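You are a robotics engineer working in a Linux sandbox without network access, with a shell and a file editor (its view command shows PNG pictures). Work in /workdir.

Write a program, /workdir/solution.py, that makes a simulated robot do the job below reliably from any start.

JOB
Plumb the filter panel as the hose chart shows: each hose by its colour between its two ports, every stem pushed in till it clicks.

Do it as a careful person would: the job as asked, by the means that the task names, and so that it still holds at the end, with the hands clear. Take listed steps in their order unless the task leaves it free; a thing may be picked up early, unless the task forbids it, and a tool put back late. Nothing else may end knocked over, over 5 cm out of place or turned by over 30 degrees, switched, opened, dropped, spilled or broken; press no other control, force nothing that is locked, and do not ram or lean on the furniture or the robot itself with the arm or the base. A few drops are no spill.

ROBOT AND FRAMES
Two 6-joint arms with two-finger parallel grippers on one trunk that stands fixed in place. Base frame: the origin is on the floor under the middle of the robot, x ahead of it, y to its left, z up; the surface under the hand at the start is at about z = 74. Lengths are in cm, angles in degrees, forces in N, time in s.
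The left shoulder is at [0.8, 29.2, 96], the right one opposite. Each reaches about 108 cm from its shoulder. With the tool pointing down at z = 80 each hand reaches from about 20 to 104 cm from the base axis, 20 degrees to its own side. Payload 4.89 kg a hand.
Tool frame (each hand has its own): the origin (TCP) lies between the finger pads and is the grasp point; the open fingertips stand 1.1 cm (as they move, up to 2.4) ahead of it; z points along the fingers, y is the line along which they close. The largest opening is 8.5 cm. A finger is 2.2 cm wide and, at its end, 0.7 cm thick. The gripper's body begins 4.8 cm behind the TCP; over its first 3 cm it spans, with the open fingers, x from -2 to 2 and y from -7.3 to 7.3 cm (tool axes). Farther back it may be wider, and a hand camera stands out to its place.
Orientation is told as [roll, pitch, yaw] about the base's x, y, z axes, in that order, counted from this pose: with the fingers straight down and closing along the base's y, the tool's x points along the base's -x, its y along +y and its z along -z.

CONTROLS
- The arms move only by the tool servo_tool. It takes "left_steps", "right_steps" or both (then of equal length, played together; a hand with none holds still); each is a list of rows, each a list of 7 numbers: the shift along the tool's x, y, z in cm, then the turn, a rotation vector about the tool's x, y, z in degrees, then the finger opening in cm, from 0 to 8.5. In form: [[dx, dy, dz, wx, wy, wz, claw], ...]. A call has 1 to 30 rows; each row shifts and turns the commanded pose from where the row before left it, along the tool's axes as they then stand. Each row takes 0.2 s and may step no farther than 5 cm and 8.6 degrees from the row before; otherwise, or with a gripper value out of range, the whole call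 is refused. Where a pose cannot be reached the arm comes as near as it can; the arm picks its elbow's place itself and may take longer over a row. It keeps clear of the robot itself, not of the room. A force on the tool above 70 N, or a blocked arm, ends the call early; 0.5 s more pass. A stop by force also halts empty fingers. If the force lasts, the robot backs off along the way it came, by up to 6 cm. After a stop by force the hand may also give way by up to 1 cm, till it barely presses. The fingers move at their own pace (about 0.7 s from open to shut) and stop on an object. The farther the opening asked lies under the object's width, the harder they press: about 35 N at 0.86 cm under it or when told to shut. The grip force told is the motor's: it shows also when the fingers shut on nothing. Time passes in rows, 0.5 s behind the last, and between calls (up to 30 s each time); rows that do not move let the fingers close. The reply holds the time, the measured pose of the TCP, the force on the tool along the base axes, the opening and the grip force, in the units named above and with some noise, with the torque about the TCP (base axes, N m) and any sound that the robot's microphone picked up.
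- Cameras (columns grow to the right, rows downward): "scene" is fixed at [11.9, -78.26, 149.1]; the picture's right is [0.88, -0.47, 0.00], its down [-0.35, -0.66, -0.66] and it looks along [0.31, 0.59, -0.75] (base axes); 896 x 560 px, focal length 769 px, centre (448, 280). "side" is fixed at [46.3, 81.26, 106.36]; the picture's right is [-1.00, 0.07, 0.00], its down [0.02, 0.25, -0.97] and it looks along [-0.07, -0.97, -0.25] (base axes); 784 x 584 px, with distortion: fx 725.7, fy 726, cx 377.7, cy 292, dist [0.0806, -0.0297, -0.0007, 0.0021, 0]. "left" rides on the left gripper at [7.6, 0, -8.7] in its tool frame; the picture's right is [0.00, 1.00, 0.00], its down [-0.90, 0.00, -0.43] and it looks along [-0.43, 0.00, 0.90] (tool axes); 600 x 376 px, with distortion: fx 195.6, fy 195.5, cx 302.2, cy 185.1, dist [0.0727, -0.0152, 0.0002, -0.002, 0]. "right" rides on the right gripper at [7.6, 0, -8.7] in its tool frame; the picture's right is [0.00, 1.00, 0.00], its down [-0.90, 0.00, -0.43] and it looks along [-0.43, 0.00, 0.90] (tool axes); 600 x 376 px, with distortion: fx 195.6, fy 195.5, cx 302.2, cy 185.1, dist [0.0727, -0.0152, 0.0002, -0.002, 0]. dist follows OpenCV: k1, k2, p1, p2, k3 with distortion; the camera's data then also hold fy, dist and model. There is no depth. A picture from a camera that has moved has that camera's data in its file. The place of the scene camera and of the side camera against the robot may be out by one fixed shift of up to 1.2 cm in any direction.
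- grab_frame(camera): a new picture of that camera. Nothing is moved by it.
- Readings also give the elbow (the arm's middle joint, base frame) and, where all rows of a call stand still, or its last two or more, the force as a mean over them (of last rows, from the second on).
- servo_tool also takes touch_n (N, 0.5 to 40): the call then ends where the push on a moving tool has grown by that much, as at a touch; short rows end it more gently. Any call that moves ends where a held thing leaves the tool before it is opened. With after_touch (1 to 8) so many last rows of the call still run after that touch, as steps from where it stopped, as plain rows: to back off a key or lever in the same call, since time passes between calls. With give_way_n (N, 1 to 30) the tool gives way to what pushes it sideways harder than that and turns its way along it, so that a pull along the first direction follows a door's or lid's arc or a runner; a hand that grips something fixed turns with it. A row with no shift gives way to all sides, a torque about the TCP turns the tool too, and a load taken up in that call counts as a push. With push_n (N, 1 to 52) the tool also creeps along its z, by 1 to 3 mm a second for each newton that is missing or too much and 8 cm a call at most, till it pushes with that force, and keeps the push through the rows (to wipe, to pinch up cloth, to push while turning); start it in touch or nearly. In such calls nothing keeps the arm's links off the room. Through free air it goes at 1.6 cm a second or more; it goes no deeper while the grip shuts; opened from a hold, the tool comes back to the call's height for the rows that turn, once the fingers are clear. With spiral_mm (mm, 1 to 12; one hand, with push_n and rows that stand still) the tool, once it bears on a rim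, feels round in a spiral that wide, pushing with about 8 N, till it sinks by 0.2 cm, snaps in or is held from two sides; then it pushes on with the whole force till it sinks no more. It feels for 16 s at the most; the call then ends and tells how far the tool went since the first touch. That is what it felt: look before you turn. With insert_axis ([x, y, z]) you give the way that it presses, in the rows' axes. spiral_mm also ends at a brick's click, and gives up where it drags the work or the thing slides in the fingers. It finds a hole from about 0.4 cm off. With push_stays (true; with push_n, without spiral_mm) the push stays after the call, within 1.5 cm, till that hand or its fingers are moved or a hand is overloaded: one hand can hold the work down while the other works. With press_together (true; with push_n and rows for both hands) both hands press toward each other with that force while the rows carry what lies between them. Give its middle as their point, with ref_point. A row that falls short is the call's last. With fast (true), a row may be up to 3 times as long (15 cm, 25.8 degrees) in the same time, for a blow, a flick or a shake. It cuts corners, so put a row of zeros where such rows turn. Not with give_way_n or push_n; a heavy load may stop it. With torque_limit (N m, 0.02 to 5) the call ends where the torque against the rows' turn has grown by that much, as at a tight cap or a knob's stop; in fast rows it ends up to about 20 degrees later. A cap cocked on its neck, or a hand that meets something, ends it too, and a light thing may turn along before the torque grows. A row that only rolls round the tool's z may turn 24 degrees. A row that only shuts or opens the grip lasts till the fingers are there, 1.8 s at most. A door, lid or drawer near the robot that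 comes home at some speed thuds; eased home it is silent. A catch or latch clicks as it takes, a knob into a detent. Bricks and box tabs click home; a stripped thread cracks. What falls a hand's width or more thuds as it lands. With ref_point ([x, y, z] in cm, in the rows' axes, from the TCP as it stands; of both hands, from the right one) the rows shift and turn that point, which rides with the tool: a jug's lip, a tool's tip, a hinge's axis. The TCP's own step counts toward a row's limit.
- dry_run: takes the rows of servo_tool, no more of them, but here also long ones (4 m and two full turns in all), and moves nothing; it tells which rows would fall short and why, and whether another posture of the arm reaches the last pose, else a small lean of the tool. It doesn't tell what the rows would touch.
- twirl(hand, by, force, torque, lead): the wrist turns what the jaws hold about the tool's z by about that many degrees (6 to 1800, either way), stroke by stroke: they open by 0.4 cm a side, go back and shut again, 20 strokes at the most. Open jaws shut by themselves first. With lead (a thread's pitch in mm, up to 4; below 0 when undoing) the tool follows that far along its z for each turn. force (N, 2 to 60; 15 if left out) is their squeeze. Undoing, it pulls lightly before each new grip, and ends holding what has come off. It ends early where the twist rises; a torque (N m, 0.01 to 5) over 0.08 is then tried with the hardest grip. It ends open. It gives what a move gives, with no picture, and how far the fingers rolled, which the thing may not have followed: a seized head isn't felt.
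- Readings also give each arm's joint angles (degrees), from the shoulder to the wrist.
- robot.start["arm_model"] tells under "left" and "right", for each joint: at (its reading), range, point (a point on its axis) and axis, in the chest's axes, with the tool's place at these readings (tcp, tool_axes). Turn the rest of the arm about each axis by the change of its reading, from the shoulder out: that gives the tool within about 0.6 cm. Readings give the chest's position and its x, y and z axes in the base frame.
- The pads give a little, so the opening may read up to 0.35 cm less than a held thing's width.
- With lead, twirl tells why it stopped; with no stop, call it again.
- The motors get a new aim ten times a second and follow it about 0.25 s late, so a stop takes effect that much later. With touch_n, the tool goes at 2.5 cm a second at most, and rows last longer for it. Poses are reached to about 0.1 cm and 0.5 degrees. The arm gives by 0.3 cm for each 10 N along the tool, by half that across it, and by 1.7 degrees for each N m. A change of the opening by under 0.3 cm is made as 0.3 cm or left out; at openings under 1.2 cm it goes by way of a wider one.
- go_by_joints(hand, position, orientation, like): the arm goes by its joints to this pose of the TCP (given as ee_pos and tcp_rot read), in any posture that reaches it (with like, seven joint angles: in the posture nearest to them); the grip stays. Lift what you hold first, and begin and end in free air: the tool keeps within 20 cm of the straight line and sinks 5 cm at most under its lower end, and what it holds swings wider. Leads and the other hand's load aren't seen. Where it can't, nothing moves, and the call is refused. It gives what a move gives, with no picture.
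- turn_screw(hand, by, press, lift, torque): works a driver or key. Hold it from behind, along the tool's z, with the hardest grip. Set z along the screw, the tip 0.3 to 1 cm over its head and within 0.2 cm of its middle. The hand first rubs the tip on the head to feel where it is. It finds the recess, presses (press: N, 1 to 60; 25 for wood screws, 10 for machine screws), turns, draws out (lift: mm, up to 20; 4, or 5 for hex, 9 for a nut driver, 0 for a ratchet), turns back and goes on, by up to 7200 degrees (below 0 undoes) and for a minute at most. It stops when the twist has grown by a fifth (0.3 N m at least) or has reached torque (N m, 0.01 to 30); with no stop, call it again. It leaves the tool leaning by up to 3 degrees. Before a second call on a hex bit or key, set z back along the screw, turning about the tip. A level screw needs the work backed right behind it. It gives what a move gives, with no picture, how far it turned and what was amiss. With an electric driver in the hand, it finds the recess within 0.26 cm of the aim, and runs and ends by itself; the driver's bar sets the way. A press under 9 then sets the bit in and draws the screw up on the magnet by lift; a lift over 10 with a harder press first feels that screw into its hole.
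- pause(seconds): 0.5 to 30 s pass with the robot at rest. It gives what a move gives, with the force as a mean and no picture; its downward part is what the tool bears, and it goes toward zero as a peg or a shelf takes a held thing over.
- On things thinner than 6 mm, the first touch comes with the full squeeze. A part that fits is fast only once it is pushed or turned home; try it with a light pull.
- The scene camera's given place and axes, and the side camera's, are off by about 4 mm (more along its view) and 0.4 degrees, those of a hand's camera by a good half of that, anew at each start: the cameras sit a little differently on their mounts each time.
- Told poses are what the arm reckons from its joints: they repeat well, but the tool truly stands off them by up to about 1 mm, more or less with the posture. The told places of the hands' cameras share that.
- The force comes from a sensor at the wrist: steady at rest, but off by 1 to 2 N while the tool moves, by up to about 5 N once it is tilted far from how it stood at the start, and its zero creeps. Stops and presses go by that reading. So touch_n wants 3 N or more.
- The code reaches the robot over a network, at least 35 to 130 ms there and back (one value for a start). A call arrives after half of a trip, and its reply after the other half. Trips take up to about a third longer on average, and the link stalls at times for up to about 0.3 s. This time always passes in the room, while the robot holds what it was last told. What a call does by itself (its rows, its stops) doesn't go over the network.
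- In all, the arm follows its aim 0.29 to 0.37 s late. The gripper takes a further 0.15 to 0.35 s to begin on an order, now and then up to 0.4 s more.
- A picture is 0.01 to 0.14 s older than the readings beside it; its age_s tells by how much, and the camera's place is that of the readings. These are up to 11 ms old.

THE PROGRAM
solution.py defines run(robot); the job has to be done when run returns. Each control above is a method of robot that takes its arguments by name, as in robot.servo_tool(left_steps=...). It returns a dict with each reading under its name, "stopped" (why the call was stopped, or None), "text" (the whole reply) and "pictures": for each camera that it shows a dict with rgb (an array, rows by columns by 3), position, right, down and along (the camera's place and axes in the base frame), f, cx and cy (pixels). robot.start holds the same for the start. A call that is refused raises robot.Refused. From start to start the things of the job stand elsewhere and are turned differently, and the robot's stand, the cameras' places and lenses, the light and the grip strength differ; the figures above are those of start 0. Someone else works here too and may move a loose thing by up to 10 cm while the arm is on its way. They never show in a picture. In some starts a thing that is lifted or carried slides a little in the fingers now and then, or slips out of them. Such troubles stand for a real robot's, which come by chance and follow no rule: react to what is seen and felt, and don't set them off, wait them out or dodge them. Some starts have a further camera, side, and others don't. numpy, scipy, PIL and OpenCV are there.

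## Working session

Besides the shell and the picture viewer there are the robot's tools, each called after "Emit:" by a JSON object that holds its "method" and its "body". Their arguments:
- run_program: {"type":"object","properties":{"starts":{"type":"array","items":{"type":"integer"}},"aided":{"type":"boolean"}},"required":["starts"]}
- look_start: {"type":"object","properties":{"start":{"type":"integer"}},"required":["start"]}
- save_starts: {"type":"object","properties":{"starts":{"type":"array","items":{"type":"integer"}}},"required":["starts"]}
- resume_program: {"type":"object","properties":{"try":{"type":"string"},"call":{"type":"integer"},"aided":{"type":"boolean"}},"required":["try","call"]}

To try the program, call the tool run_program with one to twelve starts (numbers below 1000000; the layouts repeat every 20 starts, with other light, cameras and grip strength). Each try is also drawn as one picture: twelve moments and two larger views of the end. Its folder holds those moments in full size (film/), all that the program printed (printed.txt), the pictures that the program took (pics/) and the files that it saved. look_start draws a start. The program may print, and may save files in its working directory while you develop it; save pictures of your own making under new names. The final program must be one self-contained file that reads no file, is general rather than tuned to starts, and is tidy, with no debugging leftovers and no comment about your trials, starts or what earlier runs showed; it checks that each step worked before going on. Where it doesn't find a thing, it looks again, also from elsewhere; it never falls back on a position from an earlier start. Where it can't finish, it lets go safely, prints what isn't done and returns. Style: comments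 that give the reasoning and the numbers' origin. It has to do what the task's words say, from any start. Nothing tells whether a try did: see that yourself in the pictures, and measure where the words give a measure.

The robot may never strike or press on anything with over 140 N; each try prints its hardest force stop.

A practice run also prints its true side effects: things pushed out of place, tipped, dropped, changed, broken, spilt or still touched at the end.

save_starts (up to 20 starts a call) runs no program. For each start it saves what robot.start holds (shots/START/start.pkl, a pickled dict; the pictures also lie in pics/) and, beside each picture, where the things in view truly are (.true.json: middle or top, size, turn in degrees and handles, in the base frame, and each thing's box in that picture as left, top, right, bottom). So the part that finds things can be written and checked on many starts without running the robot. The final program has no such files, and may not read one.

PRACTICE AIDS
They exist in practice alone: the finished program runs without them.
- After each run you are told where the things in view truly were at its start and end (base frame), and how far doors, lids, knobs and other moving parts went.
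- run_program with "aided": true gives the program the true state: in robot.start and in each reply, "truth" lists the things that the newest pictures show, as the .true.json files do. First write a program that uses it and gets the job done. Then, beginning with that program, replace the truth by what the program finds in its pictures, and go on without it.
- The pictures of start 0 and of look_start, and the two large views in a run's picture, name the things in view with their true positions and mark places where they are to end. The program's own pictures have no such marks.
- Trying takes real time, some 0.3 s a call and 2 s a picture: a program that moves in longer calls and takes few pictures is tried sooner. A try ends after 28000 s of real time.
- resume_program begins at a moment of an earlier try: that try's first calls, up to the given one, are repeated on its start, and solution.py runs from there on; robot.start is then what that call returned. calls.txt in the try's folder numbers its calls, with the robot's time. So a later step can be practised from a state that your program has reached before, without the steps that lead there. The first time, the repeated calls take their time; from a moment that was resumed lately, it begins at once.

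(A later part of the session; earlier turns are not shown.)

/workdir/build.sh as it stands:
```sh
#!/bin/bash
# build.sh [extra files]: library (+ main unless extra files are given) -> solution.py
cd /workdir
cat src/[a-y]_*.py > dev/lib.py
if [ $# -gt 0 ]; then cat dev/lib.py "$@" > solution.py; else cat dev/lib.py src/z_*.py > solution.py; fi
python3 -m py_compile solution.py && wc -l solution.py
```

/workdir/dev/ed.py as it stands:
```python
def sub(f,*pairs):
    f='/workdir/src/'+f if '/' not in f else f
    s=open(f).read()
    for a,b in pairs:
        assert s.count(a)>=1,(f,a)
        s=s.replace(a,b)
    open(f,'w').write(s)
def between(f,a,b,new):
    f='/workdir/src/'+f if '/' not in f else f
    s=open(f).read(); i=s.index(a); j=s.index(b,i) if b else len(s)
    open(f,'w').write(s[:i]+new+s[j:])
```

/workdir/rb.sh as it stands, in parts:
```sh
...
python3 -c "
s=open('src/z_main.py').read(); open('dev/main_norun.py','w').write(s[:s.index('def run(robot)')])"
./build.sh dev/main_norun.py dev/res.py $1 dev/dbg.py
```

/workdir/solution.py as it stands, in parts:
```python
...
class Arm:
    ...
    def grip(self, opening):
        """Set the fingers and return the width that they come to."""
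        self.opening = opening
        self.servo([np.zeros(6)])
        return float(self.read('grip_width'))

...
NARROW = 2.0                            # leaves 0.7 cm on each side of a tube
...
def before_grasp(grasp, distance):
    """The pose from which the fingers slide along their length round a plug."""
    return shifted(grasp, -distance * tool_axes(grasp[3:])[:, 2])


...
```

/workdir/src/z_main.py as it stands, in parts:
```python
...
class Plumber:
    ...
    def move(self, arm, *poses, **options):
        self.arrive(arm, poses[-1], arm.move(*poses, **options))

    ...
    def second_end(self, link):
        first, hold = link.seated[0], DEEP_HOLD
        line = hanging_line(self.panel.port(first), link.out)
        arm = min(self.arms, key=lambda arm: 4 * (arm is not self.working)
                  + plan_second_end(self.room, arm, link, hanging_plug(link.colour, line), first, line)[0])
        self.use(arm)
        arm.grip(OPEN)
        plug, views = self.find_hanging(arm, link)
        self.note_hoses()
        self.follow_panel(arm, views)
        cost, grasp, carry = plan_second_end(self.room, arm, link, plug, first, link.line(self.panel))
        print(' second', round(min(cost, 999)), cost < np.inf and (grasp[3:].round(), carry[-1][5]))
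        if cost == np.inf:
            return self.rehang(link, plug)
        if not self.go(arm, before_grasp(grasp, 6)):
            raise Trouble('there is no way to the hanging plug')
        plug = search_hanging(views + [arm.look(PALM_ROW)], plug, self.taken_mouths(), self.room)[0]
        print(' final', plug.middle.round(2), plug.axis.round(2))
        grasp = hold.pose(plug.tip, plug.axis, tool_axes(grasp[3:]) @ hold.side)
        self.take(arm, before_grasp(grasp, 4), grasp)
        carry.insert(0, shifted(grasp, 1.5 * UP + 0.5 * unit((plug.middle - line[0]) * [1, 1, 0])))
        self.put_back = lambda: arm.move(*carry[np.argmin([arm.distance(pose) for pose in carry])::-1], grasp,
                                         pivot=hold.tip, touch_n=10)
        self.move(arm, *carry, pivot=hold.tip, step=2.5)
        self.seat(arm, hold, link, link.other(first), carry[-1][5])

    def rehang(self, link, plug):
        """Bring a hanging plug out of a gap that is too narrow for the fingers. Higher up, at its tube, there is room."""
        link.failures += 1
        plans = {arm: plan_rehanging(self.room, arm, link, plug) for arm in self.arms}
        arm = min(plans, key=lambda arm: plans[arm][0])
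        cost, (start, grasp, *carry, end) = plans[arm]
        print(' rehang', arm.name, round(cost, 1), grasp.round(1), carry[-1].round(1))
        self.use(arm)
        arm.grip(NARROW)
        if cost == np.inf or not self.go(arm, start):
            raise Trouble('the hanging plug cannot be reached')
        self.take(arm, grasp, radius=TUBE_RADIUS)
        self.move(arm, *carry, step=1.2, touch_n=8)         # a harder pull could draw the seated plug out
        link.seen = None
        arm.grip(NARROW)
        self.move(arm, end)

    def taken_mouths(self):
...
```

```bash
cd /workdir; cat src/i_plans.py; cat dev/dbg.py; cat dev/seats.py
```

```text
# ----------------------------------------------------------------------------------------------------------- planning
OPEN = 3.0                              # leaves 0.8 cm on each side of a plug, and passes the other plug 4 cm away
NARROW = 2.0                            # leaves 0.7 cm on each side of a tube
PAD_WIDTH = 2.2
LAYING_ROOM = (-9, 23.5), (21, 53)      # the table beside the panel, in the panel frame with y outward
PAD_CORNER = np.array([-1.1, 0., 2.4])  # the corner of the closed finger pads that is farthest from the camera
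# A hose with one plug upright, measured in pictures: (outward, upward) from that plug's shoulder to the other's tip.
HANGING = np.array([(0, 1.3), (0, 2.6), (0.1, 4), (0.2, 5.4), (0.4, 6.8), (0.6, 8.2), (0.9, 9.6), (1.2, 11), (1.6, 12.3),
                    (2.3, 13.5), (3.4, 14.2), (4.7, 14), (5.7, 13.1), (6.2, 11.8), (6.3, 10.4), (6, 9), (5.6, 7.6), (5.2, 6.2),
                    (4.7, 4.8), (4.2, 3.4), (3.7, 2), (3.3, 0.7), (3.1, -0.3), (2.9, -1.35), (2.7, -2.4), (2.5, -3.4)])
OWN_LEG = 10                            # so many of these points lie above the upright plug
# Where to feel for a bore: along and across the hand's heading, likeliest first. Its chamfer takes a tip from 0.13 cm
# off. The aim is less sure along the heading, which is the camera's line of sight.
TAPS = sorted([(0.19 * (i + j % 2 / 2), 0.165 * j) for i in range(-3, 4) for j in range(-2, 3)],
              key=lambda tap: np.hypot(tap[0] / 1.8, tap[1]))[:23]


class Hold:
    """How a plug sits in the fingers: its tip, its axis and the side that the hand is on, in the tool frame.

    The fingers lie at a slant to the plug, so that the tube passes the gripper's body. The pads reach depth past the
    plug's axis; 0.55 cm just clears the table. They leave so much of its length free, which clears the port."""

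    def __init__(self, slant=33., depth=0.55, free=2.):
        self.slant, self.depth, self.free = slant, depth, free
        sine, cosine = np.sin(np.radians(slant)), np.cos(np.radians(slant))
        self.axis, self.side = np.array([sine, 0., cosine]), np.array([cosine, 0., -sine])
        self.tip = PAD_CORNER + (free + PAD_WIDTH * sine) * self.axis + depth * self.side

    def corrected(self, tip, slant):
        """The hold with the plug's tip at this point of the tool frame, and the plug pivoted to this slant."""
        hold = Hold(slant)
        hold.tip = tip
        return hold

    def pose(self, tip, axis, side):
        """The hand's pose with the plug's tip and axis as given and the hand toward that side of it."""
        across = unit(np.cross(axis, side))
        angles = tool_angles(np.c_[axis, np.cross(across, axis), across] @ [self.axis, self.side, np.cross(self.axis, self.side)])
        return pose_with(self.tip, tip, angles)

    def upright(self, tip, yaw):
        """The pose with the plug pointing down. The hand then leans toward the azimuth yaw + 180."""
        return self.pose(tip, -UP, -heading(yaw))

    def load(self, hang):
        """The hose as spheres, with its other plug toward the tool's +y (hang 1) or -y (hang -1)."""
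        line = self.tip - (HANGING[:, 1:] + STEM_LENGTH) * self.axis + HANGING[:, :1] * [0, hang, 0]
        return np.c_[line, np.where(np.abs(HANGING[:, 1]) < 2, BODY_RADIUS, TUBE_RADIUS) + 0.3]


DEEP_HOLD = Hold(depth=1.1, free=2.2)   # for a hanging plug, where no table is in the pads' way
PUSHING_HOLD = Hold(depth=1.65, free=PLUG_LENGTH + 0.1)     # round the tube, with the pads' corners on the plug's back


def hanging_line(anchor, out):
    return anchor + HANGING[:, :1] * out + HANGING[:, 1:] * UP


def hanging_plug(colour, line):
    root, _, middle, _, tip = line[-5:]
    return Plug(colour, middle, tip - root)


class Link:
    """One line of the chart, and the ports of it that have their plug."""

    def __init__(self, colour, *ports):
        self.colour, self.ports, self.seated = colour, ports, []
        self.out = heading(0.)          # the side to which the hose's free end is meant to hang
        self.seen = None                # the line of the hose in the panel frame, if that end hangs otherwise
        self.failures = self.shifts = 0
        self.random = np.random.default_rng(0)

    def __str__(self):
        return f'{self.colour} hose {self.ports[0]} - {self.ports[1]}'

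    def other(self, port):
        return self.ports[self.ports[0] == port]

    def line(self, panel):
        """Points along the hose as it stands on the panel."""
        mouths = [panel.port(port) for port in self.seated]
        if len(mouths) == 2:
            return arch(*mouths)
        return hanging_line(mouths[0], self.out) if self.seen is None else panel.to_base(self.seen)

    def whim(self, count=None):
        """Random costs that grow with the failures, so that what has failed is not tried the same way again."""
        return 8 * self.failures * self.random.random(count)


class Grasp:
    """A way to take a loose hose: by a plug, or by a piece of its tube that is treated as one."""

    def __init__(self, hose, plug, hold):
        self.hose, self.plug, self.hold = hose, plug, hold
        self.radius = BODY_RADIUS if plug in hose.plugs else TUBE_RADIUS
        self.pose = hold.pose(plug.tip, plug.axis, UP)

    def cost(self, room, arm, hoses):
        """Cost and finger opening; the cost is infinite if something is in the way."""
        points, radii = np.vstack([hose.line for hose in hoses]), np.concatenate([hose.radii for hose in hoses])
        own = np.concatenate([np.full(len(hose.line), hose is self.hose) for hose in hoses])
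        others = ~own | (segment_distance(points, self.plug.tip, self.plug.root - 3 * self.plug.axis) > 0.8)
        for opening in 2 * self.radius + np.array([1.6, 0.8]):
            spheres = np.vstack([gripper_spheres(width) for width in np.linspace(2 * self.radius, opening, 3)])
            gaps = np.linalg.norm(point_of(self.pose, spheres[:, :3])[:, None] - points[others], axis=-1) - spheres[:, 3:] - radii[others]
            if (gap := gaps.min(initial=1)) > 0.15:
                crowding = room.crowding(arm, [shifted(self.pose, rise * UP) for rise in (0, 5, 9)], opening=opening).sum()
                far_side = arm.side * room.panel.to_panel(self.plug.middle)[1] < 0
                return crowding + 10 * (2.6 + 2 * self.radius - opening - gap) + 5 * far_side, opening
        return np.inf, OPEN

    def load(self):
        return np.c_[(self.hose.line - self.pose[:3]) @ tool_axes(self.pose[3:]), self.hose.radii + 0.3][::2]

    def upending(self, room, arm):
        """The poses, as far as there is room, that stand the hose on its open end, so that what hangs on it slides off."""
        across, poses = np.cross(UP, self.hose.forward), []
        for angle in (20, 40, 60, 75):
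            turn = Rotation.from_rotvec(across * angle, degrees=True).as_matrix()
            poses.append(np.r_[self.hose.mouth + turn @ (self.pose[:3] - self.hose.mouth) + (1 + angle / 30) * UP,
                               tool_angles(turn @ tool_axes(self.pose[3:]))])
        return poses[:np.cumprod(room.clearance(arm, poses, opening=2 * self.radius) > 0.5).sum()]


def grasps_to_shift(hose, table):
    """Ways to lift a hose aside, each with the number of its place along the hose's line. A tube is so thin that the
    fingertips have to touch the table to get round it."""
    for number, plug in zip((5, len(hose.line) - 6), hose.plugs):
        for slant in (33, 55, 75, 90):
            yield number, Grasp(hose, plug, Hold(slant))
    for number in range(12, len(hose.tube) + 4, 3):
        point, axis = hose.line[number], unit((hose.line[number + 1] - hose.line[number - 1]) * [1, 1, 0])
        point = np.r_[point[:2], max(point[2] - 0.25, table + TUBE_RADIUS)]
        for way, slant in product((axis, -axis), (90, 65)):
            yield number, Grasp(hose, Plug(hose.colour, point + way, way), Hold(slant, TUBE_RADIUS + 0.05))


def plan_shift(room, arms, link, hoses):
    """The arm, grasp, opening and upending poses with which to lay a hose aside so that one for the link comes free.

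    A hose that lies across the held leg would be caught on the hand; one across the other leg slides off."""
    wanted = [hose for hose in hoses if hose.colour == link.colour]
    near = cKDTree(np.vstack([hose.line for hose in wanted]))
    options = []
    for hose in [hose for hose in hoses if near.query(hose.line)[0].min() < 2]:
        burden = hose.burden(hoses)
        crossed = burden.max() > 0.1
        for number, grasp in grasps_to_shift(hose, room.panel.table):
            caught = burden[min(number, BEND - 3):max(number, BEND + 3) + 1].max()
            # On a tube the hold is less sure than on a plug, the more so at a slant or above the table.
            unsure = 0 if grasp.plug in hose.plugs else 5 + 0.2 * (90 - grasp.hold.slant) + 3 * (grasp.plug.middle[2] - room.panel.table)
            for arm in arms:
                cost, opening = grasp.cost(room, arm, hoses)
                if cost < np.inf:
                    poses = grasp.upending(room, arm) if crossed else []
                    cost = (0.2 * cost + 20 * caught + 8 * burden.max() - 2 * len(poses) + 8 * crossed + 6 * (hose not in wanted)
                            + unsure + 3 * (len(hose.plugs) < 2) + link.whim())
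                    options.append((cost, arm, grasp, opening, poses))
    if not options:
        raise Trouble('no hose can be got hold of')
    return min(options, key=lambda option: option[0])[1:]


def plan_spreading(room, arms, hose):
    """The arm and pose that put shut fingers on the table between a hose's legs, as near to the plugs as they fit in."""
    gaps = (hose.tube[::-1] - hose.tube)[:HALF_STEPS - 4]
    number = 1 + np.flatnonzero(np.r_[True, np.linalg.norm(gaps[1:-1, :2], axis=1) < 2.6])[-1]
    spot = np.r_[hose.tube[number, :2] + gaps[number, :2] / 2, room.panel.table]
    poses = [pose_with(PAD_CORNER * UP, spot, [0, 0, wrapped(azimuth(gaps[number]) + turn)]) for turn in (90, -90)]
    options = [(room.crowding(arm, [pose], opening=OPEN)[0], arm, pose) for arm in arms for pose in poses]
    cost, arm, pose = min(options, key=lambda option: option[0])
    return (arm, pose) if cost < np.inf else None


def plan_laying(room, arm, grasp, hoses):
    """Hand poses that lay the held hose beside the panel, best first: clear of the others, and easy to take again."""
    hose, plug, panel = grasp.hose, grasp.plug, room.panel
    others = cKDTree(np.vstack([other.line[:, :2] for other in hoses if other is not hose] + [np.zeros(2)]))
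    middle = (hose.mouth + hose.line[BEND]) / 2

    def laid(hold, plug, radius, turn, spot):
        axis, centre = unit(turn @ plug.axis * [1, 1, 0]), turn @ (plug.middle - middle) + spot
        return hold.pose(np.r_[centre[:2], panel.table + radius + 0.1] + axis * PLUG_LENGTH / 2, axis, UP)

    options = []
    for x, y, aside in product(np.arange(-5, 18, 2.), (33, 39, 45), (-70, -35, 0, 35, 70)):
        spot = panel.to_base([x, y * arm.side, 0])
        turn = about_z(panel.yaw - 90 * arm.side + aside - azimuth(hose.forward))
        line = (hose.line - middle) @ turn.T * [1, 1, 0] + np.r_[spot[:2], panel.table + 3]
        if box_distance(panel.to_panel(line)[:, :2] * [1, arm.side], *LAYING_ROOM).max() < 0 and room.distance(line).min() > 2.5:
            cost = 3 * max(5 - others.query(line[:, :2])[0].min(), 0) ** 2 + (aside / 35) ** 2
            options.append((cost, laid(grasp.hold, plug, grasp.radius, turn, spot), laid(Hold(), hose.plugs[0], BODY_RADIUS, turn, spot)))
    if not options:
        return [grasp.pose]
    costs, poses, retakes = map(np.array, zip(*options))
    costs += 0.3 * room.crowding(arm, poses, opening=OPEN) + 0.3 * np.minimum(room.crowding(arm, retakes, opening=OPEN), 200)
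    return [poses[i] for i in np.argsort(costs)[:4] if costs[i] < np.inf] + [grasp.pose]


def way_off(pose, hold):
    """The poses through which the open hand leaves a seated plug: up its tube, then away from it."""
    side = tool_axes(pose[3:]) @ hold.side
    return [shifted(pose, 2 * UP + 0.5 * side), shifted(pose, 4 * UP + 4.5 * side)]


def seat_costs(room, arm, hold, port, yaws):
    """For each yaw, how crowded the hand is as it seats a plug in the port and leaves it."""
    poses = [hold.upright(room.panel.port(port) - UP * STEM_LENGTH, yaw) for yaw in yaws]
    return room.crowding(arm, [[pose, way_off(pose, hold)[1]][k] for pose in poses for k in (0, 1)], opening=OPEN).reshape(-1, 2) @ [1, 0.3]


def before_grasp(grasp, distance):
    """The pose from which the fingers slide along their length round a plug."""
    return shifted(grasp, -distance * tool_axes(grasp[3:])[:, 2])


def brushing(poses, line, opening=OPEN):
    """For each pose, a cost that grows as the open gripper comes within 1 cm of a hose's line, and then pushes it away."""
    spheres = gripper_spheres(opening)
    gaps = cKDTree(line).query([point_of(pose, spheres[:, :3]) for pose in poses])[0] - spheres[:, 3]
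    return 15 * np.maximum(1 - gaps.min(1), 0) ** 2


def plan_second_end(room, arm, link, plug, port, line):
    """How to bring the plug that hangs from this port, on a hose with this line, to the link's other one: cost, grasp and carrying poses.

    The plug is taken from outside and swung round the seated one, and the hand turns along to spare the hose a twist."""
    anchor, goal = room.panel.port(port), room.panel.port(link.other(port))
    hold, out, onward, asides = DEEP_HOLD, plug.tip - anchor, goal - anchor, np.arange(-105, 106, 15)
    room = room.including(link, hanging_line(anchor, 0 * UP)[:OWN_LEG])
    grasps = np.array([hold.pose(plug.tip, plug.axis, heading(azimuth(out) + aside)) for aside in asides])
    poses = [before_grasp(grasp, distance) for grasp in grasps for distance in (0, 2, 6)]
    grasp_costs = room.crowding(arm, poses, opening=OPEN) + brushing(poses, line[np.linalg.norm(line - plug.body, axis=1) > 4])
    grasp_costs = grasp_costs.reshape(-1, 3) @ [1, 0.5, 0.5] + (asides / 37) ** 2 + link.whim(len(asides))
    yaws = np.arange(-180., 180, 15)
    seating = seat_costs(room, arm, hold, link.other(port), yaws)
    options = []
    for i in np.argsort(grasp_costs)[:3]:
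        for swing in (azimuth(onward) - azimuth(out)) % 360 + np.array([0, -360]):
            twists = wrapped(yaws - grasps[i, 5] - 0.65 * swing)
            costs = grasp_costs[i] + seating + (twists / 30) ** 2 + (swing / 90) ** 2
            for j in [j for j in np.argsort(costs)[:2] if costs[j] < np.inf]:
                reach = np.linspace(np.linalg.norm(out[:2]) + 1, np.linalg.norm(onward), 9) + 2 * np.sin(np.linspace(0, np.pi, 9))
                tips = anchor + reach[:, None] * heading(azimuth(out) + np.linspace(0, swing, 9)) + np.linspace(2.5, 4, 9)[:, None] * UP
                turns = np.linspace(0, 0.65 * swing + twists[j], 9)
                options.append((costs[j], grasps[i], [hold.upright(tip, yaw) for tip, yaw in zip(tips, grasps[i, 5] + turns)]))
    if not options:
        return np.inf, None, None
    poses = np.vstack([[grasp, *carry] for _, grasp, carry in options])
    carrying = room.crowding(arm, poses, hold.load(0)[:4], 2 * BODY_RADIUS).reshape(-1, 10)[:, 1:].mean(1)
    carrying[np.abs(np.diff(arm.inverse(poses)[0][:, 5].reshape(-1, 10))).max(1) > 180] = np.inf        # through the wrist's stop
    return min([(cost + extra, grasp, carry) for (cost, grasp, carry), extra in zip(options, carrying)], key=lambda plan: plan[0])


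def plan_rehanging(room, arm, link, plug):
    """Cost and poses to take a hose's free leg by its tube, lift its plug over the posts and let it down on the planned side."""
    anchor, tube = room.panel.port(link.seated[0]), link.line(room.panel)[::-1]
    lift = UP * np.clip(anchor[2] + 0.8 - plug.tip[2], 1, 5)
    way = (anchor + 6.5 * link.out - plug.middle) * [1, 1, 0]
    costs, plans = [], []
    for number, slant in product(range(3, 19, 3), (33, 60, 90, 120)):
        axis = unit(tube[number - 2] - tube[number + 2])
        sides = Rotation.from_rotvec(np.outer(np.arange(0, 360, 20), axis), degrees=True).apply(unit(np.cross(axis, UP + link.out)))
        for side in sides:
            grasp = Hold(slant, 1.1).pose(tube[number] + 3 * axis, axis, side)
            carry = [shifted(grasp, by) for by in (lift, lift + way / 2, lift + way, UP + way)]
            plans.append([before_grasp(grasp, 5), grasp, *carry, before_grasp(carry[-1], 5)])
            costs.append(brushing(plans[-1][:2], tube[np.linalg.norm(tube - tube[number], axis=1) > 3], NARROW).sum() + number / 2)
    crowding = room.including(link, tube[-HALF_STEPS // 2:]).crowding(arm, np.vstack(plans), opening=NARROW)
    costs = costs + crowding.reshape(len(plans), -1).sum(1) + link.whim(len(plans))
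    return costs.min(), plans[costs.argmin()]


def plan_first_end(room, arms, link, hold):
    """The ways to seat a hose's first plug as (cost, arm, hang, port, yaw), cheapest first. The other plug must hang
    freely, and one of the arms must be able to take it from there to its port."""
    ways = []
    yaws = room.panel.yaw + np.arange(-150., 151, 15)
    for port in link.ports:
        anchor = room.panel.port(port)
        poses = [hold.upright(anchor + UP * rise, yaw) for yaw in yaws for rise in (-STEM_LENGTH, 3, 8)]
        leaving = {arm: 0.3 * seat_costs(room, arm, hold, port, yaws) for arm in arms}
        for hang in (1, -1):
            costs = {arm: room.crowding(arm, poses, hold.load(hang), OPEN).reshape(-1, 3).sum(1) + leaving[arm] for arm in arms}
            for i in [i for i in np.argsort(np.min(list(costs.values()), 0))[:6] if any(costs[arm][i] < np.inf for arm in arms)]:
                line = hanging_line(anchor, heading(yaws[i] + 90 * hang))
                second = min(plan_second_end(room, arm, link, hanging_plug(link.colour, line), port, line)[0] for arm in arms)
                ways += [(costs[arm][i] + second, arm, hang, port, yaws[i]) for arm in arms]
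    return sorted([way for way in ways if way[0] < np.inf], key=lambda way: way[0])


def plan_views(room, arm, link, port, target, count, distance=22):
    """Poses that show a plug at or beside a port from well different sides, with nothing before it and little right
    behind it."""
    yaws = np.arange(-180., 180, 15)
    poses = np.array([camera_pose(target, distance + more, pitch, yaw) for yaw in yaws for pitch in (-28, -40, -52) for more in (0, 6)])
    rays = unit(target - np.array([point_of(pose, CAMERA) for pose in poses]))
    without = room.including(link, hanging_line(room.panel.port(port), 0 * UP)[:OWN_LEG])
    before, behind = (without.distance(target + rays[:, None] * steps[:, None]).min(1) for steps in (np.arange(-16., -1), np.arange(1., 4.5, 0.7)))
    costs = (room.crowding(arm, poses) + 10 * np.maximum(1.5 - before, 0) ** 2 + 2 * np.maximum(1 - behind, 0) ** 2
             + np.tile([0, 1], len(poses) // 2) + ((arm.inverse(poses)[0][:, 5] - arm.read('joint angles')[-1]) / 150) ** 2 + 9 * (room.clearance(arm, poses) < 1.5))
    for _ in range(count):
        best = costs.argmin()
        if costs[best] < np.inf:
            yield poses[best]
        costs += (np.maximum(75 - angle_between(rays, rays[best]), 0) / 20) ** 2


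import pickle, time, sys, traceback
_run = run
class Spy:
    """Logs every call; keeps the truth away from the program."""
    def __init__(s, robot):
        s.r, s.log, s.Refused = robot, [], robot.Refused
        s.start = {k: v for k, v in robot.start.items() if k != 'truth'}
    def __getattr__(s, name):
        def call(**k):
            rep = getattr(s.r, name)(**k)
            f = sys._getframe(1); chain = []
            while f and f.f_code.co_name != 'run':
                if not f.f_code.co_name.startswith('<') and f.f_code.co_name not in ('servo', 'follow', 'move', '_go2', 'lean'): chain.append(f.f_code.co_name)
                f = f.f_back
            e = {a: b for a, b in rep.items() if a not in ('pictures', 'text')}
            e.update(call=name, args=k, chain='/'.join(chain[::-1][1:]), n=len(s.log) + 1, real=time.time())
            if name == 'grab_frame': e['pic'] = {a: b for a, b in rep['pictures'][k['camera']].items() if a != 'rgb'}
            s.log.append(e)
            return {a: b for a, b in rep.items() if a != 'truth'}
        return call
_made = []
_init = Plumber.__init__
def _init2(self, robot): _init(self, robot); _made.append(self)
Plumber.__init__ = _init2
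_fails = []
_go = Plumber.go
def _go2(self, arm, pose, load=NO_LOAD):
    t = time.time(); ok = _go(self, arm, pose, load)
    if not ok: _fails.append(dict(n=len(_spy.log), arm=arm.name, start=arm.pose, goal=pose, load=load, opening=arm.opening, standing=list(self.room.standing.values())))
    return ok
Plumber.go = _go2
_check = Plumber.check_hold
def check_hold(self, arm, radius=BODY_RADIUS):
    if sys._getframe(1).f_code.co_name != 'seat': arm.look()
    _check(self, arm, radius)
Plumber.check_hold = check_hold
np.set_printoptions(suppress=True, linewidth=200)
_print = print
_lines = []
def print(*a):
    _lines.append(f'[{len(_spy.log)}] ' + ' '.join(map(str, a)))
    if not str(a[0]).startswith(' ') and not VERBOSE_OFF: _print(_lines[-1])
VERBOSE_OFF = True
def run(robot):
    global _spy
    _spy = spy = Spy(robot); t = time.time()
    try: _run(spy)
    except Exception as e:
        _lines.append(traceback.format_exc()); _print('CRASH', len(spy.log), repr(e)[:200])
    finally:
        p = _made[0]
        pickle.dump(dict(log=spy.log, start={k: v for k, v in robot.start.items() if k != 'pictures'}, mounts={a.name: a.mount for a in p.arms},
                         panel=p.panel and p.panel.place, chart=p.room.chart, fails=_fails), open('log.pkl', 'wb'))
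        open('lines.txt', 'w').write('\n'.join(_lines) + '\n'); _print('real', round(time.time() - t))
from logs import *
import sys
def inhand(r,e,last,h,hold):
    pose=r.pose(last,h); A=tool_axes(pose[3:]); mid=point_of(pose,hold.tip-2.1*hold.axis)
    T=[t for t in e.get('truth',[]) if 'plug' in t['name'] and np.linalg.norm(np.array(t['centre'])-mid)<2]
    if not T: return '(-)'
    t=min(T,key=lambda t:np.linalg.norm(np.array(t['centre'])-mid)); d=(np.array(t['centre'])-mid)@A
    return f"({d@hold.axis:+.1f} {d@hold.side:+.1f} {d[1]:+.1f} {t['tilt']}°)"
brief='-a' not in sys.argv
for name in [a for a in sys.argv[1:] if a[0]!='-']:
    r=Run(name); L=open(r.dir+'/lines.txt').read().split('\n'); 
    lines=['']; last=None
    for e in r.log:
        if 'pic' not in e and e['call']!='dry_run': last=e
        c=e['chain']
        if 'pic' in e and ('/take/' in c or c.endswith('seat/look')):
            h=e['args']['camera']; hold=DEEP_HOLD if 'second' in c else Hold()
            if '/take/' in c and 'push_home' not in c: lines.append(f"{e['n']:4d} {h[0]} {'B' if 'second' in c else 'A'}")
            lines[-1]+=' '+inhand(r,e,last,h,hold)
        if 'pop' in str(e.get('heard')) or 'thud' in str(e.get('heard')): lines[-1]+=f" !{e['heard']}@{e['n']}"
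        for l in L:
            if l.startswith(f"[{e['n']}] "):
                w=l.split(']',1)[1]
                if w.split()[0] in ('feel','push','rim'): lines[-1]+=' '+w.split()[0][0]+'['+' '.join(w[w.index('[')+1:w.index(']')].split())+']'+('*' if 'snap' in w else '')
                if w.split()[0]=='tap': lines[-1]+=' t'+w.split()[3]
                if w[1]!=' ': lines[-1]+=f" !{e['n']}"+l.split(':',1)[-1][:70]
    print(name, 'grip', max(e.get('left_gripper_force',0) for e in r.log), 'clicks', sum(l.count('*') for l in lines), 't', [e['t'] for e in r.log if 't' in e][-1])
    for l in lines:
        if l and (not brief or '!' in l or l.count(' r[')>1 or l.count(' p[')!=1 or l.count(' t')>2): print(l)
```

```bash
cd /workdir; python3 - <<'E'
import sys; sys.path.insert(0,'dev')
from ed import sub
sub('src/z_main.py',
("""        if cost == np.inf:
            return self.rehang(link, plug)
""","""        if cost == np.inf or (link.seen is not None and link.failures % 3 == 2):    # a stray plug gets two tries where it is
            return self.rehang(link, plug)
"""),
("""        cost, (start, grasp, *carry, end) = plans[arm]
""","""        cost, (start, grasp, *carry, _) = plans[arm]
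"""),
("""        self.move(arm, *carry, step=1.2, touch_n=8)         # a harder pull could draw the seated plug out
        link.seen = None
        arm.grip(NARROW)
        self.move(arm, end)
""","""        arm.move(*carry, step=1.2, touch_n=8)       # it goes as far as the tube lets it; a harder pull could unseat the hose
        link.seen = None
        arm.grip(NARROW)
        self.move(arm, before_grasp(arm.pose, 5))
"""))
E
./build.sh src/z_main.py dev/dbg.py; cp solution.py v/sol_048.py
```

```text
1820 solution.py
```

Emit:
{"method": "run_program", "body": {"starts": [47,67,40,41,42,43,44,45], "aided": true}}

```text
start 47: the program ran to its end; ended at 969 s after 625 calls; force stops 0; side effects: none; picture: runs/048_start47/film.png
truly, at the start (base frame, cm): red hose middle [48.7, 50.1, 74.4]; red hose plug middle [51.0, 41.3, 74.7], turned 38.0 degrees; red hose plug middle [54.5, 43.1, 74.7], turned 175.0 degrees; yellow hose middle [55.8, 38.3, 74.4]; yellow hose plug middle [51.1, 30.3, 74.7], turned 7.0 degrees; yellow hose plug middle [55.0, 30.7, 74.7], turned -175.0 degrees; yellow hose middle [67.5, 50.1, 74.4]; yellow hose plug middle [65.7, 41.1, 74.7], turned 7.0 degrees; yellow hose plug middle [69.7, 41.2, 74.7], turned 176.0 degrees; yellow hose middle [77.3, 49.8, 74.4]; yellow hose plug middle [78.3, 40.8, 74.7], turned 24.0 degrees; yellow hose plug middle [82.1, 42.0, 74.7], turned -167.0 degrees; blue hose middle [54.7, -20.4, 74.4]; blue hose plug middle [52.5, -11.5, 74.7], turned 20.0 degrees; blue hose plug middle [56.5, -11.4, 74.7], turned 152.0 degrees; blue hose middle [62.2, -25.0, 74.4]
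truly, at the end (base frame, cm): red hose middle [69.6, 26.7, 90.3]; red hose plug middle [63.9, 29.3, 81.7], turned -107.0 degrees; red hose plug middle [75.0, 23.3, 81.7], turned -99.0 degrees; yellow hose middle [68.0, 6.7, 89.0]; yellow hose plug middle [74.9, 5.3, 81.7], turned -147.0 degrees; yellow hose plug middle [63.8, 11.3, 81.7], turned 166.0 degrees; yellow hose middle [70.4, 14.9, 89.4]; yellow hose plug middle [75.0, 11.3, 81.7], turned -14.0 degrees; yellow hose plug middle [63.9, 17.3, 81.7], turned -129.0 degrees; yellow hose middle [70.4, 20.9, 89.4]; yellow hose plug middle [75.0, 17.3, 81.7], turned -1.0 degrees; yellow hose plug middle [63.9, 23.3, 81.7], turned -127.0 degrees; blue hose middle [72.1, 2.5, 90.4]; blue hose plug middle [75.0, -0.7, 81.7], turned 119.0 degrees; blue hose plug middle [69.4, 5.3, 81.7], turned 115.0 degrees; blue hose middle [69.5, -3.3, 90.3]
real 1132

start 67: the program ran to its end; ended at 940 s after 622 calls; force stops 0; side effects: none; picture: runs/048_start67/film.png
truly, at the start (base frame, cm): red hose middle [48.7, 50.1, 74.4]; red hose plug middle [51.0, 41.3, 74.7], turned 38.0 degrees; red hose plug middle [54.5, 43.1, 74.7], turned 175.0 degrees; yellow hose middle [55.8, 38.3, 74.4]; yellow hose plug middle [51.1, 30.3, 74.7], turned 7.0 degrees; yellow hose plug middle [55.0, 30.7, 74.7], turned -175.0 degrees; yellow hose middle [67.5, 50.1, 74.4]; yellow hose plug middle [65.7, 41.1, 74.7], turned 7.0 degrees; yellow hose plug middle [69.7, 41.2, 74.7], turned 176.0 degrees; yellow hose middle [77.3, 49.8, 74.4]; yellow hose plug middle [78.3, 40.8, 74.7], turned 24.0 degrees; yellow hose plug middle [82.1, 42.0, 74.7], turned -167.0 degrees; blue hose middle [54.7, -20.4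, 74.4]; blue hose plug middle [52.5, -11.5, 74.7], turned 20.0 degrees; blue hose plug middle [56.5, -11.4, 74.7], turned 152.0 degrees; blue hose middle [62.2, -25.0, 74.4]
truly, at the end (base frame, cm): red hose middle [69.6, 26.6, 90.3]; red hose plug middle [63.9, 29.3, 81.7], turned -106.0 degrees; red hose plug middle [75.0, 23.3, 81.7], turned -101.0 degrees; yellow hose middle [68.2, 6.8, 89.0]; yellow hose plug middle [74.9, 5.3, 81.7], turned -140.0 degrees; yellow hose plug middle [63.8, 11.3, 81.7], turned 173.0 degrees; yellow hose middle [70.4, 21.0, 89.4]; yellow hose plug middle [75.0, 17.3, 81.7], turned -14.0 degrees; yellow hose plug middle [63.9, 23.3, 81.7], turned -130.0 degrees; yellow hose middle [70.3, 14.9, 89.4]; yellow hose plug middle [75.0, 11.3, 81.7], turned -22.0 degrees; yellow hose plug middle [63.9, 17.3, 81.7], turned -130.0 degrees; blue hose middle [72.2, 2.6, 90.4]; blue hose plug middle [75.0, -0.7, 81.7], turned 119.0 degrees; blue hose plug middle [69.4, 5.3, 81.7], turned 103.0 degrees; blue hose middle [69.5, -3.3, 90.3]
real 1132

start 40: the program ran to its end; ended at 868 s after 529 calls; force stops 0; side effects: none; picture: runs/048_start40/film.png
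truly, at the start (base frame, cm): red hose middle [33.3, 30.3, 74.4]; red hose plug middle [30.8, 21.5, 74.7], turned 4.0 degrees; red hose plug middle [34.8, 21.3, 74.7], turned 173.0 degrees; yellow hose middle [40.6, 25.2, 74.4]; yellow hose plug middle [38.5, 16.3, 74.7], turned 5.0 degrees; yellow hose plug middle [42.5, 16.3, 74.7], turned 174.0 degrees; yellow hose middle [51.3, 30.3, 74.4]; yellow hose plug middle [47.6, 22.0, 74.7], turned -5.0 degrees; yellow hose plug middle [51.5, 21.2, 74.7], turned 163.0 degrees; yellow hose middle [65.6, 23.7, 74.4]; yellow hose plug middle [65.1, 14.5, 74.7], turned 15.0 degrees; yellow hose plug middle [69.0, 15.2, 74.7], turned -176.0 degrees; blue hose middle [32.4, -48.6, 74.4]; blue hose plug middle [32.4, -39.4, 74.7], turned 7.0 degrees; blue hose plug middle [36.3, -40.3, 74.7], turned 139.0 degrees; blue hose middle [47.0, -49.9, 74.4]
truly, at the end (base frame, cm): red hose middle [44.1, 5.2, 90.2]; red hose plug middle [38.3, 7.9, 81.7], turned -141.0 degrees; red hose plug middle [49.7, 2.5, 81.7], turned -174.0 degrees; yellow hose middle [44.9, -6.4, 90.2]; yellow hose plug middle [38.9, -4.1, 81.7], turned -161.0 degrees; yellow hose plug middle [50.3, -9.5, 81.7], turned -141.0 degrees; yellow hose middle [44.9, -12.0, 89.7]; yellow hose plug middle [50.6, -15.5, 81.7], turned -135.0 degrees; yellow hose plug middle [39.1, -10.1, 81.7], turned 141.0 degrees; yellow hose middle [44.3, 0.1, 89.7]; yellow hose plug middle [50.0, -3.5, 81.7], turned -134.0 degrees; yellow hose plug middle [38.6, 1.9, 81.7], turned 126.0 degrees; blue hose middle [48.2, -17.8, 89.9]; blue hose plug middle [45.0, -15.8, 81.7], turned -49.0 degrees; blue hose plug middle [50.9, -21.5, 81.7], turned 59.0 degrees; blue hose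 middle [45.6, -24.2, 90.3]
real 1036

start 41: the program ran to its end; ended at 1027 s after 654 calls; force stops 0; side effects: none; picture: runs/048_start41/film.png
truly, at the start (base frame, cm): red hose middle [29.6, 20.4, 74.4]; red hose plug middle [32.9, 11.8, 74.7], turned -146.0 degrees; red hose plug middle [36.2, 14.0, 74.7], turned -148.0 degrees; yellow hose middle [45.7, 34.2, 74.4]; yellow hose plug middle [42.4, 25.7, 74.7], turned 10.0 degrees; yellow hose plug middle [46.3, 25.1, 74.7], turned 163.0 degrees; yellow hose middle [56.3, 35.6, 75.1]; yellow hose plug middle [47.7, 32.7, 75.3], turned -74.0 degrees; yellow hose plug middle [49.2, 29.9, 74.7], turned -64.0 degrees; yellow hose middle [59.5, 36.6, 74.7]; yellow hose plug middle [66.7, 32.0, 75.0], turned 35.0 degrees; yellow hose plug middle [65.3, 30.2, 74.7], turned 35.0 degrees; blue hose middle [41.4, -40.3, 74.4]; blue hose plug middle [38.2, -31.7, 74.7], turned 16.0 degrees; blue hose plug middle [42.1, -31.1, 74.7], turned 75.0 degrees; blue hose middle [48.2, -42.0, 74.4]
truly, at the end (base frame, cm): red hose middle [55.9, 10.6, 90.3]; red hose plug middle [50.5, 14.0, 81.7], turned -129.0 degrees; red hose plug middle [60.7, 6.5, 81.7], turned -116.0 degrees; yellow hose middle [54.9, 5.2, 89.8]; yellow hose plug middle [59.8, 0.5, 81.7], turned -149.0 degrees; yellow hose plug middle [49.6, 8.0, 81.7], turned 111.0 degrees; yellow hose middle [54.9, -1.2, 89.4]; yellow hose plug middle [59.0, -5.4, 81.7], turned -16.0 degrees; yellow hose plug middle [48.8, 2.1, 81.7], turned -134.0 degrees; yellow hose middle [53.0, -6.6, 89.7]; yellow hose plug middle [47.9, -3.9, 81.7], turned -56.0 degrees; yellow hose plug middle [58.1, -11.3, 81.7], turned 33.0 degrees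; blue hose middle [51.5, -19.1, 90.3]; blue hose plug middle [56.4, -23.2, 81.7], turned 81.0 degrees; blue hose plug middle [46.3, -15.8, 81.7], turned 73.0 degrees; blue hose middle [55.4, -13.2, 89.8]
real 1196

start 42: the program ran to its end; ended at 955 s after 624 calls; force stops 0; side effects: none; picture: runs/048_start42/film.png
truly, at the start (base frame, cm): red hose middle [37.4, 26.3, 74.4]; red hose plug middle [38.7, 17.3, 74.7], turned 28.0 degrees; red hose plug middle [42.5, 18.7, 74.7], turned -164.0 degrees; yellow hose middle [48.1, 25.8, 74.4]; yellow hose plug middle [46.3, 16.8, 74.7], turned 7.0 degrees; yellow hose plug middle [50.3, 16.9, 74.7], turned 176.0 degrees; yellow hose middle [55.5, 28.9, 74.4]; yellow hose plug middle [55.8, 19.8, 74.7], turned 20.0 degrees; yellow hose plug middle [59.7, 20.8, 74.7], turned -171.0 degrees; yellow hose middle [72.4, 25.9, 74.4]; yellow hose plug middle [67.1, 18.4, 74.7], turned -16.0 degrees; yellow hose plug middle [70.8, 16.9, 74.7], turned 152.0 degrees; blue hose middle [35.9, -39.0, 74.4]; blue hose plug middle [36.2, -29.9, 74.7], turned 5.0 degrees; blue hose plug middle [40.1, -30.9, 74.7], turned 139.0 degrees; blue hose middle [53.4, -48.7, 74.4]
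truly, at the end (base frame, cm): red hose middle [56.5, 5.4, 90.1]; red hose plug middle [62.1, 3.3, 81.7], turned 124.0 degrees; red hose plug middle [50.6, 8.4, 81.7], turned 150.0 degrees; yellow hose middle [58.0, -5.5, 89.3]; yellow hose plug middle [63.0, -8.7, 81.7], turned -39.0 degrees; yellow hose plug middle [51.5, -3.6, 81.7], turned -126.0 degrees; yellow hose middle [57.7, -11.2, 89.7]; yellow hose plug middle [63.4, -14.7, 81.7], turned -133.0 degrees; yellow hose plug middle [51.9, -9.6, 81.7], turned 129.0 degrees; yellow hose middle [56.8, 0.8, 89.7]; yellow hose plug middle [62.6, -2.7, 81.7], turned -134.0 degrees; yellow hose plug middle [51.0, 2.4, 81.7], turned 121.0 degrees; blue hose middle [58.6, -24.1, 90.2]; blue hose plug middle [52.8, -21.5, 81.7], turned -79.0 degrees; blue hose plug middle [64.3, -26.7, 81.7], turned -55.0 degrees; blue hose middle [61.1, -17.1, 89.9]
real 1122

start 43: the program ran to its end; ended at 990 s after 599 calls; force stops 0; side effects: none; picture: runs/048_start43/film.png
truly, at the start (base frame, cm): red hose middle [37.0, 34.2, 74.4]; red hose plug middle [39.8, 25.5, 74.7], turned 37.0 degrees; red hose plug middle [43.2, 27.6, 74.7], turned -154.0 degrees; yellow hose middle [46.5, 35.0, 74.4]; yellow hose plug middle [48.4, 26.1, 74.7], turned 31.0 degrees; yellow hose plug middle [52.1, 27.8, 74.7], turned -161.0 degrees; yellow hose middle [59.8, 31.4, 74.4]; yellow hose plug middle [57.5, 22.5, 74.7], turned 4.0 degrees; yellow hose plug middle [61.5, 22.4, 74.7], turned 173.0 degrees; yellow hose middle [68.5, 34.4, 74.4]; yellow hose plug middle [66.2, 25.5, 74.7], turned 4.0 degrees; yellow hose plug middle [70.2, 25.4, 74.7], turned 172.0 degrees; blue hose middle [46.8, -39.9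, 74.4]; blue hose plug middle [42.3, -31.8, 74.7], turned 177.0 degrees; blue hose plug middle [46.0, -30.9, 74.7], turned -164.0 degrees; blue hose middle [54.4, -44.6, 74.7]
truly, at the end (base frame, cm): red hose middle [54.6, 10.9, 90.0]; red hose plug middle [60.1, 8.8, 81.7], turned 128.0 degrees; red hose plug middle [48.8, 14.3, 81.7], turned 176.0 degrees; yellow hose middle [55.8, 0.2, 89.3]; yellow hose plug middle [60.6, -3.2, 81.7], turned -11.0 degrees; yellow hose plug middle [49.2, 2.3, 81.7], turned -131.0 degrees; yellow hose middle [54.7, 6.4, 89.7]; yellow hose plug middle [60.3, 2.8, 81.7], turned -138.0 degrees; yellow hose plug middle [49.0, 8.3, 81.7], turned 120.0 degrees; yellow hose middle [55.2, -5.5, 89.7]; yellow hose plug middle [60.8, -9.2, 81.7], turned -135.0 degrees; yellow hose plug middle [49.5, -3.7, 81.7], turned 112.0 degrees; blue hose middle [58.5, -11.6, 89.9]; blue hose plug middle [55.3, -9.5, 81.7], turned -51.0 degrees; blue hose plug middle [61.1, -15.2, 81.7], turned 58.0 degrees; blue hose middle [55.6, -18.5, 90.2]
real 1184

start 44: the program ran to its end; ended at 1291 s after 883 calls; force stops 0; side effects: none; picture: runs/048_start44/film.png
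truly, at the start (base frame, cm): red hose middle [40.9, 27.9, 74.4]; red hose plug middle [45.4, 19.9, 74.7], turned 47.0 degrees; red hose plug middle [48.0, 22.2, 74.7], turned -146.0 degrees; yellow hose middle [65.9, 20.1, 75.1]; yellow hose plug middle [60.8, 12.0, 76.2], turned -178.0 degrees; yellow hose plug middle [56.2, 18.7, 74.7], turned 105.0 degrees; yellow hose middle [68.6, 32.4, 74.4]; yellow hose plug middle [62.6, 25.7, 74.7], turned 147.0 degrees; yellow hose plug middle [65.0, 24.2, 74.7], turned -38.0 degrees; yellow hose middle [81.9, 28.5, 74.5]; yellow hose plug middle [80.6, 18.6, 74.8], turned -107.0 degrees; yellow hose plug middle [73.0, 24.0, 74.8], turned -138.0 degrees; blue hose middle [52.0, -42.5, 74.4]; blue hose plug middle [45.3, -36.4, 74.7], turned 34.0 degrees; blue hose plug middle [48.7, -33.8, 74.7], turned 35.0 degrees; blue hose middle [58.6, -42.4, 74.6]
truly, at the end (base frame, cm): red hose middle [59.8, 9.8, 90.2]; red hose plug middle [64.9, 6.5, 81.7], turned 98.0 degrees; red hose plug middle [54.8, 14.1, 81.7], turned 125.0 degrees; yellow hose middle [57.8, -7.0, 89.8]; yellow hose plug middle [62.2, -11.3, 81.7], turned -164.0 degrees; yellow hose plug middle [52.1, -3.7, 81.7], turned 94.0 degrees; yellow hose middle [59.2, -1.0, 89.4]; yellow hose plug middle [63.1, -5.3, 81.7], turned -19.0 degrees; yellow hose plug middle [53.0, 2.3, 81.7], turned -140.0 degrees; yellow hose middle [60.1, 4.7, 89.5]; yellow hose plug middle [53.9, 8.2, 81.7], turned 46.0 degrees; yellow hose plug middle [64.0, 0.6, 81.7], turned 163.0 degrees; blue hose middle [55.6, -18.9, 90.3]; blue hose plug middle [60.4, -23.1, 81.7], turned 80.0 degrees; blue hose plug middle [50.3, -15.5, 81.7], turned 69.0 degrees; blue hose middle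 [59.2, -13.6, 90.4]
real 1437

start 45: the program ran to its end; ended at 890 s after 582 calls; force stops 0; side effects: none; picture: runs/048_start45/film.png
truly, at the start (base frame, cm): red hose middle [35.5, 29.5, 74.4]; red hose plug middle [38.1, 20.7, 74.7], turned -154.0 degrees; red hose plug middle [41.6, 22.6, 74.7], turned -154.0 degrees; yellow hose middle [49.2, 29.3, 74.4]; yellow hose plug middle [46.1, 20.8, 74.7], turned -1.0 degrees; yellow hose plug middle [50.1, 20.3, 74.7], turned 167.0 degrees; yellow hose middle [70.7, 18.7, 75.0]; yellow hose plug middle [69.0, 10.0, 74.7], turned 0.0 degrees; yellow hose plug middle [73.0, 9.9, 74.7], turned -177.0 degrees; yellow hose middle [70.0, 27.7, 74.4]; yellow hose plug middle [68.9, 18.6, 74.7], turned 9.0 degrees; yellow hose plug middle [72.9, 19.0, 74.7], turned 2.0 degrees; blue hose middle [41.4, -45.3, 74.4]; blue hose plug middle [41.2, -36.2, 74.7], turned 8.0 degrees; blue hose plug middle [45.1, -37.0, 74.7], turned 140.0 degrees; blue hose middle [51.4, -46.3, 74.4]
truly, at the end (base frame, cm): red hose middle [51.3, 4.1, 90.0]; red hose plug middle [56.9, 2.3, 81.7], turned 118.0 degrees; red hose plug middle [45.3, 7.3, 81.7], turned 177.0 degrees; yellow hose middle [51.6, -0.3, 89.7]; yellow hose plug middle [57.4, -3.7, 81.7], turned -135.0 degrees; yellow hose plug middle [45.8, 1.3, 81.7], turned 130.0 degrees; yellow hose middle [52.6, -11.4, 89.6]; yellow hose plug middle [58.4, -15.6, 81.7], turned -123.0 degrees; yellow hose plug middle [46.8, -10.6, 81.7], turned 126.0 degrees; yellow hose middle [52.9, -6.4, 89.4]; yellow hose plug middle [57.9, -9.7, 81.7], turned -21.0 degrees; yellow hose plug middle [46.3, -4.6, 81.7], turned -124.0 degrees; blue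 hose middle [53.7, -24.7, 90.3]; blue hose plug middle [59.4, -27.6, 81.7], turned 80.0 degrees; blue hose plug middle [47.8, -22.6, 81.7], turned 72.0 degrees; blue hose middle [56.2, -18.1, 89.8]
real 1086
```

```bash
cd /workdir/dev; python3 seats.py 048_start47 048_start67 048_start40 048_start41 048_start42 048_start43 048_start44 048_start45; grep -h "Not done\|Traceback" ../runs/048_*/lines.txt
```

```text
048_start47 grip 31.5 clicks 14 t 968.5
 346 r A (-0.1 +0.0 -0.0 90°) (-0.2 +0.1 +0.0 1°) r[-1.04 33.] !354 the plug does not go into METER IN
 534 r A (-)
 567 r A (-) (-) r[-0.04 33.] t-0.03 t-0.02 t-0.0 t-0.46 f[0.12 0. -1.05] p[-0.11 0.08 -1.65]*
048_start67 grip 38.3 clicks 14 t 939.8
  80 l B (-0.1 -0.0 -0.1 11°) (-0.2 -0.1 -0.1 1°) r[-0.21 33.] t-0.01 t-0.0 t-0.01 t-0.03 t-0.43 f[0.14 -0.1 -1.11] p[-0.01 0.03 -1.61]*
 256 l A (-0.0 -0.0 -0.0 90°) (-0.1 -0.0 +0.0 2°) r[-0.04 33.] t-0.41 f[0.05 0.05 -1.09] p[0.06 0.02 -1.67]* !309 the fingers met something on their way
 493 r B (-) (-) r[-0.3 33.] t-0.01 t0.0 t-0.43 f[0.22 -0.08 -0.97] p[-0.02 -0.02 -2.1]*
 535 r A (-)
048_start40 grip 33.5 clicks 14 t 867.9
 477 l B (-) (-) r[-0.31 33.] t-0.02 t-0.02 t-0.05 t-0.02 t-0.02 t-0.01 t-0.03 t-0.02 t-0.2 f[0.08 0.09 -0.58] r[-0.05 40.] t-0.35 f[0.36 -0.15 -1.15] p[0.04 -0.03 -1.69]*
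048_start41 grip 34.6 clicks 14 t 1026.6
  53 l A (+0.1 +1.2 -0.0 90°)
 151 l A (+0.3 +0.6 -0.1 90°)
 255 l A (+0.3 +0.7 +0.0 85°)
 316 l B (-0.3 +0.2 +0.0 10°) (-0.3 +0.2 +0.0 3°) r[-0.25 33.] t-0.01 t-0.01 t-0.04 t-0.01 t0.01 t-0.01 t-0.01 t-0.06 t-0.15 f[-0.21 0.54 -0.5] r[-0.05 40.] t-0.22 f[0.01 0.02 -1.11] p[-0.02 0.01 -1.59]*
 365 l A (-)
048_start42 grip 40.5 clicks 14 t 955.2
 150 r B (+0.0 +0.1 +0.1 9°) (+0.1 +0.1 +0.0 1°) r[0.02 33.] t-0.0 t-0.01 t-0.16 f[0.19 0.04 -1.04] p[-0.01 -0.02 -1.61]*
 391 r A (-0.1 -0.0 -0.0 90°) (+0.0 +0.0 -0.0 1°) !396 TANK is not where it was
 445 r A (-)
048_start43 grip 36.4 clicks 14 t 990.3
  81 l B (-0.3 -0.6 +0.1 12°) (-0.2 -0.5 +0.1 2°) r[-0.33 33.] t0.09 t0.1 t0.1 t0.11 t0.09 t0.09 t0.09 t0.09 t-0.04 t0.11 t0.08 t0.09 t0.09 t0.07 t0.09 t-0.03 t0.1 t-0.08 t-0.21 f[-0.71 -0.39 -1.32] p[-0.06 -0.11 -1.82] (-) !116 the fingers are 0.0 cm apart instead of 0.6
 474 r A (-) (-) r[-0. 33.] t-0.02 t-0.01 t-0.15 f[-0.05 0.11 -1.08] p[-0.02 0. -1.59]*
048_start44 grip 29.7 clicks 14 t 1290.7
 121 l A (-0.2 -0.0 +0.0 98°) !123 there is no way to SEDIMENT OUT
 173 l A (-0.2 +0.1 +0.0 94°) (-0.1 +0.1 +0.0 5°) r[-0.08 33.] t-0.05 t-0.04 t-0.27 f[0.16 0.04 -1.04] p[0.02 0.02 -1.98]*
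 244 l A (+0.0 -0.3 +0.0 90°)
 343 l A (-)
 375 l A (-)
 407 l A (-)
 439 l A (-)
 471 l A (-)
 503 l A (-)
 604 r A (-)
 637 r A (-)
048_start45 grip 36.6 clicks 14 t 889.8
  53 l A (+0.3 +1.2 +0.0 90°)
 221 l A (+0.3 +0.6 +0.1 90°)
 350 r B (-0.0 +0.2 +0.1 10°) (-0.1 +0.2 +0.0 2°) r[-0.22 33.] t0.0 t-0.0 t-0.22 f[0.23 0.09 -1.09] p[-0. 0.02 -1.6]*
 547 r B (-) (-) r[-0.43 33.] t-0.05 t0.0 t-0.42 f[0.35 0.02 -0.5] r[-0.01 40.] t-0.45 f[0.06 0.02 -1.1] p[-0.02 0.02 -1.59]*
```

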